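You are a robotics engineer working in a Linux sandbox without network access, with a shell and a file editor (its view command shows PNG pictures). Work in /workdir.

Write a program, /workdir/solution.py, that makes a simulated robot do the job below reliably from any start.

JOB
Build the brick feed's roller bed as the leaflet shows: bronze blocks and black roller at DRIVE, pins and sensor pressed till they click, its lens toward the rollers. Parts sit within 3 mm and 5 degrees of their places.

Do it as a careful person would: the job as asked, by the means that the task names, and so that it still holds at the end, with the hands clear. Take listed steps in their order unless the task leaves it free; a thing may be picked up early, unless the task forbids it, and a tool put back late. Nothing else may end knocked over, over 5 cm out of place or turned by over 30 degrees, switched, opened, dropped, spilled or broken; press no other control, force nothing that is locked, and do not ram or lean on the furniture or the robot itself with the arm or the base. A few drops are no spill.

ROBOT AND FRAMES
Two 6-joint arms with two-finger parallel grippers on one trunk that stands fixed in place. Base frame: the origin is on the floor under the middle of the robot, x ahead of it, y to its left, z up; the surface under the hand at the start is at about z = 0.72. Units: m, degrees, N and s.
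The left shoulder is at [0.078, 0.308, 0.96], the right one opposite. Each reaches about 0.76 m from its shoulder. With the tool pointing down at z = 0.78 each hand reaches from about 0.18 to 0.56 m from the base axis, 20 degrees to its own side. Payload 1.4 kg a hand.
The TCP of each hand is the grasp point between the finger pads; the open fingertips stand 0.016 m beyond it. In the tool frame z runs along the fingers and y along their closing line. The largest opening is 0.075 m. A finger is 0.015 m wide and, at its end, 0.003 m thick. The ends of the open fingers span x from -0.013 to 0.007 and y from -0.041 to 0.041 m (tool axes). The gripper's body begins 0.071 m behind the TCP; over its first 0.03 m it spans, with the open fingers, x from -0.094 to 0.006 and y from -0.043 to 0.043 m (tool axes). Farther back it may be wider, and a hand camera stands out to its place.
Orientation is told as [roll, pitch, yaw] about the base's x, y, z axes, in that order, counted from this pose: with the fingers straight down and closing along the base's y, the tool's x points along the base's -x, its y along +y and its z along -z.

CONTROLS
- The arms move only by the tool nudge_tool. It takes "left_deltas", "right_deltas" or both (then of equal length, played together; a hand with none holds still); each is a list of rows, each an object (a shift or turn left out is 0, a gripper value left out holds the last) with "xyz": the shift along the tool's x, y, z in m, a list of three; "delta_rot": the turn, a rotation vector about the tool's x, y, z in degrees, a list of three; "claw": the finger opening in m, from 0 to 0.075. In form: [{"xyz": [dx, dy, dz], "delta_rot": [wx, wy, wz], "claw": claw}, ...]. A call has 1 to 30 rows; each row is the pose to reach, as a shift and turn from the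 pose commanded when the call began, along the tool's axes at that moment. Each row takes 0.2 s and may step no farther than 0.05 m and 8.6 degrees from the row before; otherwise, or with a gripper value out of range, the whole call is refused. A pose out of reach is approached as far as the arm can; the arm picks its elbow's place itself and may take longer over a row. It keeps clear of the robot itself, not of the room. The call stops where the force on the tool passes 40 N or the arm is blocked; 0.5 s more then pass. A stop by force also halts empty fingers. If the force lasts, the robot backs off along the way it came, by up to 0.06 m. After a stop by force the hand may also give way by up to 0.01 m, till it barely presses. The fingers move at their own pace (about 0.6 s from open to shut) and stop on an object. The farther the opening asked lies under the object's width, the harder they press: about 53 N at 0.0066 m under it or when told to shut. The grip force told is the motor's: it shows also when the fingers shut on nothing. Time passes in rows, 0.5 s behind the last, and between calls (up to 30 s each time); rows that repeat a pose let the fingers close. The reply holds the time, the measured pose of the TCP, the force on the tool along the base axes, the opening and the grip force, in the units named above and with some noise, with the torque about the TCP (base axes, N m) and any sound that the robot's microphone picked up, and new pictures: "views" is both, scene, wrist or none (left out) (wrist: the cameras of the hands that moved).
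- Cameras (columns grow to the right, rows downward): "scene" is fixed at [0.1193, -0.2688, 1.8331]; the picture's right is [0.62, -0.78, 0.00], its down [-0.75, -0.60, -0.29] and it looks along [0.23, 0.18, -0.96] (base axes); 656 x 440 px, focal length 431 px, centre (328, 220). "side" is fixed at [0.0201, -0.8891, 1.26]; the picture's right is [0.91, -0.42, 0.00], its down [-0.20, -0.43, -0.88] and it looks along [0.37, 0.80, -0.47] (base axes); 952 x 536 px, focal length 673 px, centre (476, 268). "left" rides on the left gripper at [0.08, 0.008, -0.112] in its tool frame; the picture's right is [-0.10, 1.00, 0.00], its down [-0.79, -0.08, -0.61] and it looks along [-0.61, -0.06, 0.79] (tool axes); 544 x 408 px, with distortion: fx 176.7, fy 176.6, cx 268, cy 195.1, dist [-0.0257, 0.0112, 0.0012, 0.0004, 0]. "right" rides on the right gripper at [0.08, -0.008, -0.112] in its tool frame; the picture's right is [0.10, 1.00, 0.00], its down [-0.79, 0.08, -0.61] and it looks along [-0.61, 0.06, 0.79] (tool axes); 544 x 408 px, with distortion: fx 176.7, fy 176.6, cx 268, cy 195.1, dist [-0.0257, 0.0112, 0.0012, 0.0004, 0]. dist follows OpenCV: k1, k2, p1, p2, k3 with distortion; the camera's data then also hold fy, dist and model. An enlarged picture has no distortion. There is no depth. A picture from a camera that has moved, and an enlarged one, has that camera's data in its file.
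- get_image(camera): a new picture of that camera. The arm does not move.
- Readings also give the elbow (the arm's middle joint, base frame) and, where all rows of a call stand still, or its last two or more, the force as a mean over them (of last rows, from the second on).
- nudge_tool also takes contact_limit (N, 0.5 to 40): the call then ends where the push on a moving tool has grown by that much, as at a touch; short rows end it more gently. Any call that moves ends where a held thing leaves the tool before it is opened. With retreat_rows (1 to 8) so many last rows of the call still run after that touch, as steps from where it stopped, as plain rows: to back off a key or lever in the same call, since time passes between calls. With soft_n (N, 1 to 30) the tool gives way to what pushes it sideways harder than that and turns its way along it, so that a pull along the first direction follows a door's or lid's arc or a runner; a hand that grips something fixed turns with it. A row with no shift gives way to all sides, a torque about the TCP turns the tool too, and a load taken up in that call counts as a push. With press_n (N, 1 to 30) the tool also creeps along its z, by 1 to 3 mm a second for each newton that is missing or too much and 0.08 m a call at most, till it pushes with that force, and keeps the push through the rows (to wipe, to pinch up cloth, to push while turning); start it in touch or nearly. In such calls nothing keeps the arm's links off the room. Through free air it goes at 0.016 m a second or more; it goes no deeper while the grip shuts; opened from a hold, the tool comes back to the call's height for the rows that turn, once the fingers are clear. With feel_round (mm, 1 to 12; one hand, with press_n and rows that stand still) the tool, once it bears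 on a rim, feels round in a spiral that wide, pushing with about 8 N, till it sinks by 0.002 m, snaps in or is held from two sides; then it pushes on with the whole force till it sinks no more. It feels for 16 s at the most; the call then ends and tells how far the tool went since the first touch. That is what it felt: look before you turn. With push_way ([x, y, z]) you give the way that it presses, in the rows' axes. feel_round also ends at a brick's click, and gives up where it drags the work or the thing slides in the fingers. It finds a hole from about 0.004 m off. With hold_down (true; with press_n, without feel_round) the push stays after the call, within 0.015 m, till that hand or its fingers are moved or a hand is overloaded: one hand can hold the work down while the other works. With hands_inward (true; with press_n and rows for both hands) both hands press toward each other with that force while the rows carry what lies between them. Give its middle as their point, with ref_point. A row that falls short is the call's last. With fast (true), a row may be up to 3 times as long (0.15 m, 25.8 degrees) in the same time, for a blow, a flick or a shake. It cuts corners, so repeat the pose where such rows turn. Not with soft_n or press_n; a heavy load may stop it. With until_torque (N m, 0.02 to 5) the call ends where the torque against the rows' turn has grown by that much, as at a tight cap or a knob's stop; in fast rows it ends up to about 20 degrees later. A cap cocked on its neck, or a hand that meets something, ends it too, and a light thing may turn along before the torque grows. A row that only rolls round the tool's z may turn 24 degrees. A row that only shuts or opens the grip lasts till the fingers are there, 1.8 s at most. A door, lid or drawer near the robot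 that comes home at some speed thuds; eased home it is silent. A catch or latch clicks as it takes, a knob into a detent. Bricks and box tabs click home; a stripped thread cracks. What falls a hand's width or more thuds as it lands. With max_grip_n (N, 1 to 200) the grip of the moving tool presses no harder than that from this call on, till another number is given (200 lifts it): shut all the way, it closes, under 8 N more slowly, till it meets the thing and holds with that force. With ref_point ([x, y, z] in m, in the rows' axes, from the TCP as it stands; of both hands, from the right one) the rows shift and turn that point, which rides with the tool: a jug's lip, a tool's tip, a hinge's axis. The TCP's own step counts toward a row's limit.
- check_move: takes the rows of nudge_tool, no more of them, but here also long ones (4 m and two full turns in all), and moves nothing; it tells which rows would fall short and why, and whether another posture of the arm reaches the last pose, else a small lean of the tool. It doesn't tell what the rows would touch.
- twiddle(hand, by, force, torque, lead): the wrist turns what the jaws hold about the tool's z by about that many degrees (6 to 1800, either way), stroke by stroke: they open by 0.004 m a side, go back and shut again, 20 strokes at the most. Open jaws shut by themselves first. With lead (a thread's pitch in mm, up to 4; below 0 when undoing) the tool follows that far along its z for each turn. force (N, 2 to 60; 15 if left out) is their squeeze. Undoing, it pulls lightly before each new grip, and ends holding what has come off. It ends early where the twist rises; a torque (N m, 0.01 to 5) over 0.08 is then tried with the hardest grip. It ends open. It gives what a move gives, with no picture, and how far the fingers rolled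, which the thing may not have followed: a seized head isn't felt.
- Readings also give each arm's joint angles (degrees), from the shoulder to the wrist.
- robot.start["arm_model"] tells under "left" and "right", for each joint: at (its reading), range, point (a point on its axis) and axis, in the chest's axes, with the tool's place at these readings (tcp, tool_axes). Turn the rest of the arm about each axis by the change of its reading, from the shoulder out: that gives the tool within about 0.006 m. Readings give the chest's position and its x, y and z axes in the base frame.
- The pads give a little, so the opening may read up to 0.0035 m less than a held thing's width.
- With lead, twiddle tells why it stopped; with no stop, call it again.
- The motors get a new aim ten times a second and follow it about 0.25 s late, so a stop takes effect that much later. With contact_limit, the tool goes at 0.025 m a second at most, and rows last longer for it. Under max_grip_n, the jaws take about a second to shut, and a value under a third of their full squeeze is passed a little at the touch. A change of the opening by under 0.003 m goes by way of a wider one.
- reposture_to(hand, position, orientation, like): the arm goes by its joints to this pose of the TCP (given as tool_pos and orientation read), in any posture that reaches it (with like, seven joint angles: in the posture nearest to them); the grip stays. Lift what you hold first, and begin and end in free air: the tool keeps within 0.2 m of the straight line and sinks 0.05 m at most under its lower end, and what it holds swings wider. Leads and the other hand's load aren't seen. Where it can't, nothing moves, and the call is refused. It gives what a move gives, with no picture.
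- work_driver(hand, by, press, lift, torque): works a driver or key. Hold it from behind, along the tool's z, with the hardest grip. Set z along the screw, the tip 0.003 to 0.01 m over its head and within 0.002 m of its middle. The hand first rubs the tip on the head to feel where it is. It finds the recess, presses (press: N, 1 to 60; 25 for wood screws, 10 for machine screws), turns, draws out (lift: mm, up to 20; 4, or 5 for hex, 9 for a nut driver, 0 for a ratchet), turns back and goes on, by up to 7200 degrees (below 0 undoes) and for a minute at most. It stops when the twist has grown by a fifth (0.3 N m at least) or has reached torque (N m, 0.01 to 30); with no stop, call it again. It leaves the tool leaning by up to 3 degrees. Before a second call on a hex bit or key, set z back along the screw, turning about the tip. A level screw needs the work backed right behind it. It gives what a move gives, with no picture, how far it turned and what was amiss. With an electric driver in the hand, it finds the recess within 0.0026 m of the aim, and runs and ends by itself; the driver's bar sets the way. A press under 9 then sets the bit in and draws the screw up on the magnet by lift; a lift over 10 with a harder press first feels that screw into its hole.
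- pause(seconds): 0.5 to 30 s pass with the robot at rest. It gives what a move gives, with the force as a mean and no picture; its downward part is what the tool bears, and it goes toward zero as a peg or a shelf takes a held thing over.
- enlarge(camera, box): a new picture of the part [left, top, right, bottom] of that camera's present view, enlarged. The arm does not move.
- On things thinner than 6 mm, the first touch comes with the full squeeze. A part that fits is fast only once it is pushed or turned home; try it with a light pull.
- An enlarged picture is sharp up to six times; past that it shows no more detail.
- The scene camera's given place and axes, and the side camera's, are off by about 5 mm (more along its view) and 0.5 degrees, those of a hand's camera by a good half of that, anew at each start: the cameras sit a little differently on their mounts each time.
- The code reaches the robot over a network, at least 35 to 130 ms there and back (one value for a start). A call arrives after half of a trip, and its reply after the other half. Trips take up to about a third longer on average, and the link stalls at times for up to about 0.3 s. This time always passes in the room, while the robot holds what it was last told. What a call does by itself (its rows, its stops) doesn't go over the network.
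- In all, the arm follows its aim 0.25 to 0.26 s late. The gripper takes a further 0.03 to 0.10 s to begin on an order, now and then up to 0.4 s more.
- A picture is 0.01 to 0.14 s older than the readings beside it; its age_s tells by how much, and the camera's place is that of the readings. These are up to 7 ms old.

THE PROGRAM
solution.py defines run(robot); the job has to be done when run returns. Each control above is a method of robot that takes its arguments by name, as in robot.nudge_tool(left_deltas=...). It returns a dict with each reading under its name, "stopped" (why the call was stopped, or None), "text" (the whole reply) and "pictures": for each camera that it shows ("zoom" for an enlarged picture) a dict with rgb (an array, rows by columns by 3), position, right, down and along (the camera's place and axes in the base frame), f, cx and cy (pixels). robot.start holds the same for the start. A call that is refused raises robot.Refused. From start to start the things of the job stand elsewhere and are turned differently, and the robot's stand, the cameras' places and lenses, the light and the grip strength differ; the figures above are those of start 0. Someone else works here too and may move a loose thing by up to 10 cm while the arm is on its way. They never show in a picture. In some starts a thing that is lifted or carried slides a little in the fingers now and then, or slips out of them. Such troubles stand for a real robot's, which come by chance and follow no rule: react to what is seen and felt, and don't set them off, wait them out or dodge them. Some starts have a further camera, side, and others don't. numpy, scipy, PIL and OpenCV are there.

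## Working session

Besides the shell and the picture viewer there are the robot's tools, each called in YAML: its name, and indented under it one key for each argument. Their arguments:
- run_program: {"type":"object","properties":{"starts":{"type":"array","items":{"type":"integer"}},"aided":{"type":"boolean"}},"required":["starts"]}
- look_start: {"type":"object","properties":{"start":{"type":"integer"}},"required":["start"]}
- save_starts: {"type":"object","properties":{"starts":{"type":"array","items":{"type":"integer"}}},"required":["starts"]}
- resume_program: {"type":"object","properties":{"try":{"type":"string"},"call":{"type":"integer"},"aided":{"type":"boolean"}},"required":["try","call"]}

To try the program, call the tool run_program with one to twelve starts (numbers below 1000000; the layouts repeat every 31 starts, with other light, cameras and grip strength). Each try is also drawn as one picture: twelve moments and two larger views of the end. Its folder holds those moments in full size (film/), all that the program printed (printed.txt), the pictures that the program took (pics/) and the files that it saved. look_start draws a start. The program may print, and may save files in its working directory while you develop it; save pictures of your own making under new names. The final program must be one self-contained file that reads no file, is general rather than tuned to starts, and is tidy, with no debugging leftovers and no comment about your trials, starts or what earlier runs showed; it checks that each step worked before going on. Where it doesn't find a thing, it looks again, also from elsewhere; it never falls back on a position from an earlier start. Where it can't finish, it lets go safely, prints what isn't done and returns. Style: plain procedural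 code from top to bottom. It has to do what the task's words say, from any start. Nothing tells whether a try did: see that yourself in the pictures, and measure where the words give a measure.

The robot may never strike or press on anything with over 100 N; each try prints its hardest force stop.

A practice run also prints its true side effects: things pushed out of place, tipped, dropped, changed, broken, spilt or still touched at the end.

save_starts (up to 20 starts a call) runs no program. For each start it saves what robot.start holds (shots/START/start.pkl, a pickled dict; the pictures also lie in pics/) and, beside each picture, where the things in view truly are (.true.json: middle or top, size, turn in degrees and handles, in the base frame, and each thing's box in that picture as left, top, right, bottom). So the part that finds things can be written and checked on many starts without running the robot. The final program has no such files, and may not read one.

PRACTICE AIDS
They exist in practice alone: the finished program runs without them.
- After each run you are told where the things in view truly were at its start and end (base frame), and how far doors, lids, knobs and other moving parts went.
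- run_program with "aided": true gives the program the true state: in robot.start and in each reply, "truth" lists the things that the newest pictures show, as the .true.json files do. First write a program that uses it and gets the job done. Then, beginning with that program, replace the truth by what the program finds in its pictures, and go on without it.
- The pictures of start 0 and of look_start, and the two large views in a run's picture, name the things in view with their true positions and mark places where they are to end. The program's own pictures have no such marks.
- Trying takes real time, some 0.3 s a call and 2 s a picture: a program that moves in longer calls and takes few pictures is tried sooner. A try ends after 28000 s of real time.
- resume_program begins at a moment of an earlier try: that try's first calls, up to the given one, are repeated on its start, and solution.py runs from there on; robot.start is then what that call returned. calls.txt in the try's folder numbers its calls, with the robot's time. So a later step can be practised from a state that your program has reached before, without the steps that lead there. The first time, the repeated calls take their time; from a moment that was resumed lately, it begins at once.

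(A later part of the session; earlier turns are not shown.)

```bash
cd /workdir; ls; wc -l src/*.py; cat b.sh; ls runs | tail -30
```

```text
__pycache__
b.sh
dev.py
dims2.py
drops.py
ed.py
err1.py
err2.py
ex_rake.py
f1.py
f2.py
f3.py
f4.py
f5.py
fit2.py
fitdims.py
frameP.pkl
ids.py
j1.py
j2.py
j3.py
j4.py
j5.py
j6.py
kin.py
lib0.py
mc.py
mc.txt
mc_nylon_block.png
mc_pin.png
mc_sensor.png
mem.py
mk.py
mont.py
old
pics
q1.py
q2.py
q3.py
q4.py
q5.py
q6.py
q7.py
q8.py
r1.py
rk.py
rs.py
runs
s1.py
shots
solution.py
src
start0
t.py
t2.py
t3.py
tt.sh
x.png
x.py
x0.py
x1.py
x2.py
x3.py
x4.py
    56 src/arm.py
   140 src/geo.py
    63 src/hooks.py
   510 src/job.py
   251 src/motion.py
   292 src/plan.py
    79 src/room.py
   142 src/scene.py
   203 src/see.py
   272 src/survey.py
   106 src/things.py
  2114 total
#!/bin/sh
# b.sh [state file|-] [extra.py] : development build
cd /workdir; cat src/geo.py src/see.py src/arm.py src/things.py src/survey.py src/room.py src/motion.py src/scene.py src/plan.py src/job.py $2 src/hooks.py > solution.py
if [ -f "$1" ]; then echo "RESUME='$(base64 -w0 $1)'; RESUME_CALL=$(basename $1 .z | tr -d a-z)" >> solution.py; else echo "RESUME=None" >> solution.py; fi
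python -m py_compile solution.py
017_start19
017_start2
017_start3
017_start6
018_start0
018_start10
018_start11
018_start12
018_start13
018_start19
018_start2
018_start4
018_start5
018_start6
018_start7
018_start8
019_start0
019_start1
019_start10
019_start15
019_start16
019_start18
019_start5
019_start9
020_start1
020_start8
021_start1
021_start11
021_start15
021_start8
```

```bash
cd /workdir; cat src/job.py
```

```text
# ------------------------------------------------------------------ taking a part

# For each family: how wide a close view of it is (mm), how much of its outline must show in one, and how hard it is gripped (N).
VIEW_SIZE = {"block": 70, "pin": 75, "sensor": 85, "roller": 230, "bar": 230}
LEAST_SHARE = {"block": 0.62, "pin": 0.58, "sensor": 0.5, "roller": 0.52, "bar": 0.6}
GRIP = {"block": 40, "pin": 40, "sensor": 40, "roller": 50, "bar": 50}


def backed_off(tool, millimetres):
    """The tool pose drawn back upward, between the planes of its fingers."""
    return pose(unit(EZ - tool[2, 1] * tool[:3, 1]) * millimetres * MM) @ tool


def lens_faced(view, hand, T):
    """The sensor's pose T, or the one like it that has the lens where the view shows red."""
    per_mm = pixels_per_mm(view, T[:3, 3])
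    red = grown(colour_masks(view, hand)["red"], 1.2 * per_mm)
    worth = np.where(red, 1.0, -1.0 * ~silhouette(view, [(fingers_shape(ARMS[hand]["width"] - 1.5), true_pose(hand))], per_mm))
    poses = [T @ turn(EZ, a) @ flip for flip in (UPRIGHT, OVER) for a in (0, 90, 180, 270)]
    areas = [(stencil(view, KINDS["sensor"], P, (np.zeros(2), red.shape[::-1]), 1)["red"] * worth).sum() / per_mm ** 2 for P in poses]
    log("lens", np.array(areas))
    return poses[int(np.argmax(areas))] if max(areas) > areas[0] + 8 else T


def look_at(robot, hand, thing, mm, least):
    """Looks at a loose part that is known to about so many millimetres. False if it isn't there like that."""
    T, shape, kind = thing["T"], thing["shape"], family(thing["kind"])
    level = np.abs(T[2, :3]).max() > 0.995 or kind == "roller" and abs(T[2, 0]) < 0.05
    doubt, above = thing.pop("doubt", 0), (corners_of(shape, T)[:, 2].min() - BENCH) / MM
    flat = level and not np.any(doubt) and above < max(9, 3 + 1.5 * KINDS[thing["kind"]].get("stand", 0))
    tilt, yaw = 1 if flat else 3 * mm, min(2.5 * mm, 60 * mm * MM / shape["radius"])
    view = close_view(robot, hand, carry(T, shape["middle"]), VIEW_SIZE[kind] + 15 * mm)
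    spread = spread_in(spread_of((mm, mm, 0.7 if flat else mm), (tilt, tilt, yaw)), pose(T[:3, 3]), T)
    seen = sight(hand, view, thing, spread + doubt, LEAST_SHARE[kind] + least, 2 if flat else 5 + 5 * np.any(doubt))
    seen = seen and (sinking(shape, raised(thing["T"], 4), solids([WORLD["frame"]])) > 1.5).mean() < 0.15
    if seen and kind == "sensor":
        thing["T"] = lens_faced(view, hand, thing["T"])
    return seen


def squared(name, grip):
    """A part's pose in the fingers, turned and centred so that both pads lie flat on it."""
    middle, axes = KINDS[name]["shape"]["middle"], grip[:3, :3]
    axes = Rotation.align_vectors([EY], [axes @ closing_axis(name, grip)])[0].as_matrix() @ axes
    return pose(carry(grip, middle) * (1, 0, 1) - axes @ middle, axes)


def look_in_hand(robot, hand, *guesses):
    """Finds how the held part sits in the fingers. False if it can't be made out."""
    arm, tool = ARMS[hand], true_pose(hand)
    thing, guesses, fits = arm["held"], [arm["grip"], *guesses], []
    view = close_view(robot, hand, carry(held_pose(hand), thing["shape"]["middle"]), VIEW_SIZE[family(thing["kind"])])
    swung = [shift(z=10) @ turn(EY, swing) @ shift(z=-10) @ arm["grip"] for swing in (20, -20, 45, -45)]
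    least = LEAST_SHARE[family(thing["kind"])]
    flat = [(1, 0.35, squared(thing["kind"], arm["grip"]))] * int(thing["shape"]["radius"] < 0.05)
    for play, skew, grip in flat + [(1, 1.5, grip) for grip in guesses] + [(3, 4.5, grip) for grip in guesses + swung]:
        spread = spread_in(spread_of((1.5 * play, 0.6 * play, 1.5 * play), (skew, 3 * play, skew)), shift(z=10), grip)
        seen, _, share = locate(view, thing["shape"], tool @ grip, spread, in_the_way(hand, thing), 3 * play)
        fits.append((share + 0.04 * (skew < 1), seen))
        if share > least + (0.2 if skew < 1 else 0.11):
            break
    share, seen = max(fits, key=lambda fit: fit[0])
    if share > least:
        seen = lens_faced(view, hand, seen) if thing["kind"] == "sensor" else seen
        note("in hand", inverse(held_pose(hand)) @ seen, seen)
        arm["grip"], thing["T"] = inverse(tool) @ seen, seen
    return share > least


def check_hold(robot, hand, *guesses):
    if not look_in_hand(robot, hand, *guesses):
        raise Mishap(f"a {ARMS[hand]['held']['kind']} is not in the fingers as it should be")


def look_again(robot, hand, thing):
    """Searches round a part that is not as it was believed to be."""
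    WORLD["things"] = without(WORLD["things"], thing)
    if not search_near(robot, hand, thing["kind"], thing["T"][:3, 3], 150 + 1.5 * VIEW_SIZE[family(thing["kind"])]):
        WORLD["mirages"].append(thing)
        raise Mishap(f"a {thing['kind']} is not where it was")


def pick(robot, thing, to_go, rough):
    """Takes a part in the way that is cheapest to finish from. Gives the hand that holds it, or None if it needs a new plan."""
    name, (planned, hand, tool, width, opening) = thing["kind"], best_grasp(thing, to_go, rough)
    arm = ARMS[hand]
    bring_up(robot, hand)
    WORLD["trying"] = tool
    travel(robot, hand, backed_off(tool, 55), opening)
    if not look_at(robot, hand, thing, 2.5, 0.06):
        WORLD["shunned"].append(tool)
        return look_again(robot, hand, thing)
    cost, hand, tool, width, opening = best_grasp(thing, to_go, rough, [hand], tool)
    log("TAKE", hand, cost, "lean", np.arccos(-tool[2, 2]) / DEG, "cant", np.arcsin(tool[2, 1]) / DEG, "open", opening, "q", joints_to(hand, tool))
    if cost > planned + 1.5 and (not np.isfinite(cost) or best_grasp(thing, to_go, rough)[0] < cost - 1):
        return None
    grasp = inverse(thing["T"]) @ tool
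    travel(robot, hand, backed_off(tool, 55), opening, needless=15)
    glide(robot, hand, backed_off(tool, 28), claw=opening)
    look_at(robot, hand, thing, 1.5, 0)
    if np.linalg.norm(pose_twist(inverse(tool) @ thing["T"] @ grasp)[3:]) > 40 * DEG:
        return None
    tool = WORLD["trying"] = thing["T"] @ grasp
    settle(robot, hand, backed_off(tool, 22), (1.3, 1.3, 5))
    glide(robot, hand, backed_off(tool, 1), 0.2)
    settle(robot, hand, tool, (2, 2, 1.6), 3)
    note("grasp miss", inverse(tool) @ true_pose(hand), tool)
    squeeze(robot, hand, 0, max_grip_n=GRIP[family(name)])
    if not width - 4.5 < arm["width"] < opening - 3:
        raise Mishap(f"the fingers missed a {name}")
    as_it_lay = inverse(true_pose(hand)) @ thing["T"]
    arm.update(held=thing, grip=squared(name, as_it_lay), taken_at=true_pose(hand), taken_from=thing["T"])
    glide(robot, hand, raised(true_pose(hand), 35))
    check_hold(robot, hand, as_it_lay)
    return hand


# ------------------------------------------------------------------ bringing a part within reach

def shove(robot, thing):
    """Slides a part toward open bench with the shut fingertips. False if there is no way to."""
    cost, hand, tool, tip, step, down = best_shove(thing)
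    if not np.isfinite(cost):
        return False
    log("SHOVE", hand, cost, "lean", np.arccos(-tool[2, 2] * 0.9999) / DEG, "step", step / MM, "down", down, "q", joints_to(hand, tool))
    bring_up(robot, hand)
    WORLD["shunned"].append(tool)
    over = (top_of(thing)[2] - carry(tool, tip)[2]) / MM
    for move, height, mm in ((travel, 45, 2.5), (glide, 20, 1.5)):
        move(robot, hand, raised(tool, over + height), claw=30)
        before = top_of(thing)
        if not look_at(robot, hand, thing, mm, 0):
            look_again(robot, hand, thing)
            return True
        tool = pose(top_of(thing) - before) @ tool
    glide(robot, hand, raised(tool, over + 10), claw=0)
    settle(robot, hand, raised(tool, over + 6), (1.5, 1.5, 3))
    bear(robot, hand, raised(tool, -down), -down * EZ, tip, 6)
    log("shove from", (true_pose(hand)[:3, 3] - tool[:3, 3]) / MM, ARMS[hand]["force"])
    bear(robot, hand, pose(step) @ raised(tool, -down), 0.7 * unit(step) - down * EZ, tip, 14)
    log("shove to", (true_pose(hand)[:3, 3] - tool[:3, 3]) / MM, ARMS[hand]["force"])
    glide(robot, hand, raised(pose(-0.15 * step) @ true_pose(hand), over + 20), 0.3)
    squeeze(robot, hand, 45)
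    survey(robot)
    return True


def peek(robot, hand, thing, tool):
    """Looks past the bar in the hand at a part that may have slid, turned or tumbled. Gives it as it lies now."""
    travel(robot, hand, best_peek(hand, thing, tool))
    if look_at(robot, hand, thing, 4, 0.06):
        return thing
    look_again(robot, hand, thing)
    return WORLD["things"][-1]


def rake(robot, thing, to_go):
    """Draws a part that the hands can't reach toward open bench with the end of a loose bar. False if there is no way to."""
    bars = without(of_kind(WORLD["things"], "bar"), thing)
    strokes = rake_strokes(thing) if bars else []
    if not strokes:
        return False
    grasps = grasps_of("bar")[0]
    costs = grasp_costs("bar", np.vstack([poses for _, poses in strokes]), obstacles(), (grasps[:, 0, 0] < -0.3) & (grasps[:, 0, 3] < 0.05))
    raking = np.min([cost + np.tensordot(STROKE_WEIGHTS, three, 1) for (cost, _), three in zip(strokes, np.split(costs, len(strokes)))], 0)
    cost, bar = min(((best_grasp(bar, raking, False)[0], bar) for bar in bars), key=lambda pair: pair[0])
    log("RAKE", cost)
    hand = pick(robot, bar, raking, False) if np.isfinite(cost) else None
    if hand is None:
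        return np.isfinite(cost)
    arm = ARMS[hand]
    WORLD["things"].append(dict(bar, T=arm["taken_from"]))
    thing = peek(robot, hand, thing, best_stroke(hand, thing)[0] @ inverse(arm["grip"]))
    for _ in range(6):
        check_hold(robot, hand)
        short, on, end = best_stroke(hand, thing) @ inverse(arm["grip"])
        log("q", joints_to(hand, on))
        tip = carry(inverse(on), top_of(thing))
        travel(robot, hand, short)
        glide(robot, hand, raised(end, 22))
        glide(robot, hand, raised(on, 18), 0.3)
        settle(robot, hand, raised(on, 14), (2, 2, 3), 3)
        for tool, rows in ((on, 5), (end, 14)):
            bear(robot, hand, raised(tool, -2), -1.5 * EZ, tip, rows)
            log("rake at", (carry(true_pose(hand), tip) - carry(tool, tip)) / MM, arm["force"])
        glide(robot, hand, raised(end, 26), 0.3)
        glide(robot, hand, short)
        thing["T"] = end @ inverse(on) @ thing["T"]
        thing = peek(robot, hand, thing, short)
        log("raked to", thing["T"])
        if best_grasp(thing, to_go, False)[0] < 3:
            break
    put_down(robot, hand, arm["taken_from"])
    survey(robot)
    return True


# ------------------------------------------------------------------ putting a part down

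def let_go(robot, hand):
    arm = ARMS[hand]
    ease(robot, hand)
    arm["held"]["T"], arm["held"] = held_pose(hand), None
    squeeze(robot, hand, min(arm["width"] + 9, 75), max_grip_n=200)
    glide(robot, hand, backed_off(true_pose(hand), 35), 0.3)


def put_down(robot, hand, T):
    """Sets the held part down at the pose T."""
    arm, thing = ARMS[hand], ARMS[hand]["held"]
    WORLD["trying"] = T @ inverse(arm["grip"])
    travel(robot, hand, backed_off(WORLD["trying"], 40))
    look_in_hand(robot, hand)
    if np.linalg.norm(pose_twist(inverse(T) @ WORLD["trying"] @ arm["grip"])[3:]) > 8 * DEG:
        T = resting(thing["shape"], WORLD["trying"] @ arm["grip"], corners_of(thing["shape"], T)[:, 2].min())
    glide(robot, hand, backed_off(T @ inverse(arm["grip"]), 7), 0.3)
    bear(robot, hand, raised(T, -1) @ inverse(arm["grip"]), -EZ, arm["grip"][:3, 3])
    note("set down", inverse(T) @ held_pose(hand), T)
    let_go(robot, hand)
    thing["T"] = righted(thing, corners_of(thing["shape"], T)[:, 2].min())


def righted(thing, level):
    """The resting pose that a part falls to on a level."""
    T, kind = thing["T"], family(thing["kind"])
    ups = [unit(T[2, :3] * ((1, 1, 0) if kind == "pin" else (0, 1, 1)))] if kind in ("pin", "roller") else [*np.eye(3), *-np.eye(3)]
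    up = max(ups, key=lambda u: u @ T[2, :3])
    return resting(thing["shape"], pose(T[:3, 3], Rotation.align_vectors([EZ], [T[:3, :3] @ up])[0].as_matrix() @ T[:3, :3]), level)


# ------------------------------------------------------------------ putting a part in

# For each family (mm): how far below its middle it goes in first and how far to each side, how high over its seat it is when it
# meets the frame, and under what height it has entered.
ENTRY = {"block": (12.75, 0, 25.7, 21.5), "roller": (0, 0, 26, 14.5), "bar": (4.8, 60, 7.5, 3.8), "pin": (28, 0, 19.5, 12), "sensor": (20.6, 0, 9.6, 5.5)}
CLICKING = ("pin", "sensor")


def look_at_frame(robot, hand, point):
    """Makes the arm's model right round a point of the frame."""
    return any(sight(hand, close_view(robot, hand, point, size), WORLD["frame"], spread_of(0.05, 0.02), 0.55) for size in (170, 330))


def press_down(robot, hand, tool, point, forces):
    """Presses harder and harder at a point of the tool, until something snaps home or the arm can do no more."""
    try:
        for force in forces:
            if not WORLD["snapped"]:
                bear(robot, hand, tool, -force * EZ, point)
                log("press", force, (true_pose(hand)[:3, 3] - tool[:3, 3]) / MM, "F", ARMS[hand]["force"])
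    except Mishap:
        command(robot, hand, ARMS[hand]["q"])
    bear(robot, hand, tool, -0.5 * EZ, point)


def entry_tool(hand, entry, height, aside, leaning=1.0):
    """The tool pose that holds the part's nose so many millimetres over and beside its seat."""
    axes = entry["upright"][:3, :3] @ Rotation.from_rotvec(entry["lean"] * leaning).as_matrix()
    return pose(entry["seat"] + (height * EZ + aside) * MM - axes @ entry["nose"], axes) @ inverse(ARMS[hand]["grip"])


def entry_miss(hand, entry):
    """How far the held part's nose is from its seat, counting the higher end of a long part (mm)."""
    T = held_pose(hand)
    return (carry(T, entry["nose"]) - entry["seat"]) / MM + entry["span"] * abs(T[2, 0]) * EZ


def push_in(robot, hand, entry, height, aside, force, leaning=1.0):
    """Pushes the held part toward a height over its seat. Gives the height that it gets to."""
    bear(robot, hand, entry_tool(hand, entry, height, aside, leaning), force, carry(ARMS[hand]["grip"], entry["nose"]), 6)
    log("push", height, np.array(force), "->", entry_miss(hand, entry), "F", ARMS[hand]["force"])
    return entry_miss(hand, entry)[2]


def peck(robot, hand, entry, aside):
    """Lowers the held part once. Blocks and rollers come down with their low end clear of the wall and slide up to it. True if it enters."""
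    top, deep, side = entry["top"], entry["deep"], entry["side"]
    settle(robot, hand, entry_tool(hand, entry, top + 5, aside + 3 * side), (1.2 if side.any() else 0.8, 0.8, 2.5))
    log("hover", aside, entry_miss(hand, entry), "F", ARMS[hand]["force"], "turn", pose_twist(true_pose(hand) @ inverse(entry_tool(hand, entry, top, aside)))[3:] / DEG)
    for weight in (0, 0.7, 1.4):
        height = push_in(robot, hand, entry, top - 3, aside + 3 * side, -weight * EZ)
        if height < top - 0.3:
            break
    for sideways, down in ((0.7, 1.0), (1.2, 2.0 if side.any() else 3.0)):
        off = (entry_miss(hand, entry) - aside) * (1, 1, 0)
        way = side if side.any() else unit(off) * (np.linalg.norm(off) > 1.2 and height > top - 4)
        if way.any() and height > deep:
            height = push_in(robot, hand, entry, top - 1.5 if height > top - 4 else height, aside, -sideways * way - (0.3 + weight) * EZ)
        if height > deep:
            height = push_in(robot, hand, entry, min(top - 6.3, deep + 1), aside, -0.4 * way - (down + weight / 2) * EZ)
    return height < deep


def try_in(robot, hand, place, release, attempt):
    """Pecks round the place with the held part, turned as in the pose release, and sinks it in. True if it is in."""
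    arm, name = ARMS[hand], ARMS[hand]["held"]["kind"]
    kind = family(name)
    if kind in ("block", "sensor"):
        place, release = (turned(T, EZ, (0, 2, -2)[attempt]) for T in (place, release))
    upright = nearest_alike(name, place, release)
    below, span, top, deep = ENTRY[kind]
    nose, lean = -below * MM * EZ * np.sign(upright[2, 2] + 1e-6), pose_twist(inverse(upright) @ release)[3:]
    side = unit(np.cross(upright[:3, :3] @ lean, EZ)) * {"block": 1, "roller": -1}.get(kind, 0)
    entry = dict(upright=upright, lean=lean, nose=nose, seat=carry(upright, nose), span=span, top=top, side=side,
                 deep=deep + (kind == "bar") * 3.5 * np.linalg.norm(lean))
    WORLD.update(trying=entry_tool(hand, entry, top, 0), snapped=False)
    if travel(robot, hand, entry_tool(hand, entry, top + 25, 0), needless=32):
        look_at_frame(robot, hand, entry["seat"])
    glide(robot, hand, entry_tool(hand, entry, top + 9, 3 * side))
    look_at_frame(robot, hand, entry["seat"])
    check_hold(robot, hand)
    if np.linalg.norm(pose_twist(inverse(true_pose(hand)) @ entry_tool(hand, entry, top, 0))[3:]) > 25 * DEG:
        return False
    glide(robot, hand, entry_tool(hand, entry, top + 6, 3 * side))
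    way = np.cross(side, EZ) if side.any() else unit((entry["seat"] - (true_pose(hand) @ arm["mount"])[:3, 3]) * (1, 1, 0))
    angles = (0, 180) if side.any() else np.array((180, 0, 90, 270)) + 45 * attempt
    if not any(peck(robot, hand, entry, aside) for aside in [0 * EZ] + [(2.3 + 0.8 * attempt) * carry(turn(EZ, a), way) for a in angles]):
        return False
    aside = entry_miss(hand, entry) * (1, 1, 0)
    if kind == "block":
        for leaning, sideways in ((0.3, 0), (-0.3, 0.5), (0.5, -0.5)):
            if push_in(robot, hand, entry, 13, aside, sideways * side - (1 + 2 * abs(sideways)) * EZ, leaning) < 17.5:
                break
    elif kind in CLICKING:
        if np.linalg.norm(aside) < 6:
            press_down(robot, hand, entry_tool(hand, entry, 1, aside, 0.3), carry(arm["grip"], nose), (3, 7, 11, 15))
        if WORLD["snapped"]:
            return True
        look_at_frame(robot, hand, entry["seat"])
    else:
        push_in(robot, hand, entry, 0, aside, -EZ, kind == "bar")
    if kind == "roller":
        entry.update(span=70, deep=8)
    look_in_hand(robot, hand)
    log("in at", entry_miss(hand, entry))
    miss = entry_miss(hand, entry)
    return miss[2] < entry["deep"] + (-1 if kind == "block" else 1) and np.linalg.norm(miss[:2]) < (3.5 if kind in CLICKING else 7)


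def work_in(robot, hand, place, maps):
    """Works the held part into its place, in a new way each time it sticks."""
    name = ARMS[hand]["held"]["kind"]
    goals = release_poses(name, place)
    for attempt in range(3):
        k, cost = best_release(hand, goals, maps)
        if not np.isfinite(cost):
            break
        release = goals[k][0]
        log("PUT", hand, cost, inverse(WORLD["frame"]["T"]) @ release, "q", joints_to(hand, release @ inverse(ARMS[hand]["grip"])))
        if try_in(robot, hand, place, release, attempt):
            return
        goals[k] = (release, goals[k][1] + 0.15)
    raise Mishap(f"a {name} does not go in")


def seat_gap(robot, hand, thing, place):
    """Looks at a part that was let into its place. Gives how far it is from sitting there (mm); depth counts less, as it shows less."""
    name, shape, kind = thing["kind"], thing["shape"], family(thing["kind"])
    place = nearest_alike(name, place, thing["T"])
    look_at_frame(robot, hand, place[:3, 3])
    view, fits = close_view(robot, hand, place[:3, 3] + 5 * MM * EZ, VIEW_SIZE[kind] + 25), []
    for T, mm, degrees in ((raised(place, 1), (0.7, 0.7, 4), 1.5), (thing["T"], (3, 3, 7), min(8, 0.25 / shape["radius"]))):
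        fits.append(locate(view, shape, T, spread_in(spread_of(mm, degrees), pose(T[:3, 3]), T), in_the_way(hand, thing), 4))
    thing["T"], _, share = fits[int(fits[1][2] > fits[0][2] + 0.05)]
    note("seat", inverse(place) @ thing["T"], place)
    if share < LEAST_SHARE[kind]:
        raise Mishap(f"a {name} is not in its place")
    ends = min(shape["radius"], 0.07) * np.array([EX, -EX] if kind in ("bar", "roller") else [EZ / 2, -EZ / 2] if kind == "pin" else [EX / 2, -EX / 2, EY / 2, -EY / 2])
    off, ray = (carry(thing["T"], ends) - carry(place, ends)) / MM, unit(place[:3, 3] - view["T"][:3, 3])
    return np.linalg.norm(off - 0.55 * np.outer(off @ ray, ray), axis=1).max()


def press_home(robot, hand, thing, place):
    """Presses a part into its seat with the fingertips."""
    kind, top = family(thing["kind"]), top_of(thing)
    opening = 14 * (kind == "block")
    tools, tips = fingertip_poses(pose(top, place[:3, :3] if kind == "block" else np.eye(3)), (90, 270) if kind == "block" else range(0, 360, 15), range(-20, 46, 5))
    costs = tool_costs(hand, raised(tools, 3), opening, obstacles(thing))[0] + np.abs(tools[:, 2, 0] + 0.17) / 2
    if np.isfinite(costs.min()):
        tool, tip = tools[costs.argmin()], tips[costs.argmin()]
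        log("HOME", hand, costs.min(), "q", joints_to(hand, tool))
        travel(robot, hand, raised(tool, 25), opening)
        look_at_frame(robot, hand, top)
        settle(robot, hand, raised(tool, 5), (0.8, 0.8, 2.5))
        press_down(robot, hand, raised(tool, -3), tip, (1.5, 6, 11, 16, 21) if kind in CLICKING else (1.5, 4))
        glide(robot, hand, raised(tool, 35), 0.3, claw=45)


def seat(robot, hand, thing, place):
    """Makes sure of a part that has entered its place. From then on it counts as a piece of the frame."""
    gap = seat_gap(robot, hand, thing, place)
    for _ in range(2):
        log("gap", gap, WORLD["snapped"])
        over_it = gap < 15 and np.linalg.norm(thing["T"][:2, 3] - place[:2, 3]) < 4.5 * MM
        if over_it and (not WORLD["snapped"] if family(thing["kind"]) in CLICKING else gap > 2.2):
            press_home(robot, hand, thing, place)
            gap = seat_gap(robot, hand, thing, place)
    if gap < 2.6 or gap < 4 and WORLD["snapped"] and family(thing["kind"]) in CLICKING:
        thing["T"], frame = place, WORLD["frame"]
        frame["shape"] = joined(solids([frame, thing]), frame["T"])
        WORLD.update(things=without(WORLD["things"], thing), built=WORLD["built"] + [thing])
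        log("BUILT", thing["kind"])


# ------------------------------------------------------------------ the job

STEPS = ["bronze block", "nylon block", "drive roller", "steel roller", "bar", "pin", "sensor"]


def move_one(robot, name):
    """Brings one part of a kind into its place, or a step nearer to it."""
    if not of_kind(WORLD["things"], name):
        search_bench(robot, name)
    thing, cost, to_go, rough, stops, onward = best_plan(name)
    place = next((place for place in open_places(name) if near_any(place, [thing], 8)), None)
    if place is not None and np.isfinite(cost) and not thing.get("rechecked"):
        _, hand, tool, _, opening = best_grasp(thing, to_go, rough)
        thing["rechecked"] = True
        bring_up(robot, hand)
        travel(robot, hand, backed_off(tool, 45), opening)
        return seat(robot, hand, thing, place)
    if cost > 9 and shove(robot, thing) or cost > 5.5 and not on_frame(thing) and rake(robot, thing, to_go):
        return
    if not np.isfinite(cost):
        WORLD["mirages"].append(thing)
        raise Mishap(f"a {name} can't be reached")
    hand = pick(robot, thing, to_go, rough)
    if hand is None:
        return
    maps, places = obstacles(), open_places(name)
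    direct, place = min(((best_release(hand, release_poses(name, place), maps)[1] + 0.3 * (place[0, 3] < WORLD["frame"]["T"][0, 3]), place)
                         for place in places), key=lambda pair: pair[0])
    if direct > 1.6:
        if not len(stops):
            _, stops, onward = ways_on(name, places, maps, 2)
        stop, roundabout = best_stopover(hand, stops, onward, maps)
        log("direct", direct, "roundabout", roundabout)
        if roundabout < direct:
            return put_down(robot, hand, stop)
    work_in(robot, hand, place, maps)
    let_go(robot, hand)
    seat(robot, hand, thing, place)


def free_hand(robot, hand):
    """Gets a hand empty and clear of everything after a mishap."""
    arm = ARMS[hand]
    command(robot, hand, in_range(arm["q"] + arm["droop"]))
    if not arm["held"]:
        squeeze(robot, hand, min(arm["width"] + 6, 75), max_grip_n=200)
    glide(robot, hand, raised(true_pose(hand), 35), 0.3, contact_limit=30)
    command(robot, hand, in_range(arm["q"] + arm["droop"]))
    if arm["width"] < 3:
        arm["held"] = None
    if arm["held"]:
        look_in_hand(robot, hand)
        name, maps = arm["held"]["kind"], obstacles()
        stops = stopovers(name, maps, rests_of(name))
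        stop, cost = best_stopover(hand, stops, [T[2, 2] < 0.9 for T in stops], maps)
        back = family(name) in ("roller", "bar") and arm["taken_at"][2, 3] < BENCH + 0.035 or not np.isfinite(cost)
        put_down(robot, hand, arm["taken_at"] @ arm["grip"] if back else stop)


def clear_hands(robot):
    for hand, arm in ARMS.items():
        if arm["held"] or np.abs(arm["q"] - PARKED).max() > 6:
            free_hand(robot, hand)
        park(robot, hand)


def build(robot):
    """Fits the parts in the leaflet's order. After a mishap it frees the hands and surveys the bench anew."""
    fresh = bool(WORLD["things"])
    for name in dev_steps(STEPS):
        moves, mishaps = 0, 0
        while len(of_kind(WORLD["built"], name)) < KINDS[name]["count"]:
            moves += 1
            if moves > 16 + 6 * KINDS[name]["count"] or mishaps > 9 + KINDS[name]["count"]:
                return
            try:
                WORLD["trying"] = None
                if not fresh:
                    if "ground" in WORLD:
                        clear_hands(robot)
                    survey(robot)
                    fresh = True
                move_one(robot, name)
                checkpoint()
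            except (Mishap, robot.Refused) as mishap:
                print("Trying again:", mishap)
                log("MISHAP", mishap)
                WORLD["shunned"] += [WORLD["trying"]] * (WORLD["trying"] is not None)
                fresh, mishaps = False, mishaps + 1


def run(robot):
    if not resume():
        for hand in SIDE:
            wake(robot, hand)
    build(robot)
    for _ in range(3):
        try:
            clear_hands(robot)
            break
        except (Mishap, robot.Refused) as mishap:
            print("Trying again:", mishap)
    left = {name: KINDS[name]["count"] - len(of_kind(WORLD["built"], name)) for name in STEPS}
    print("Not done: " + ", ".join(f"{count} x {name}" for name, count in left.items() if count) if any(left.values()) else "The roller bed is built.")
```

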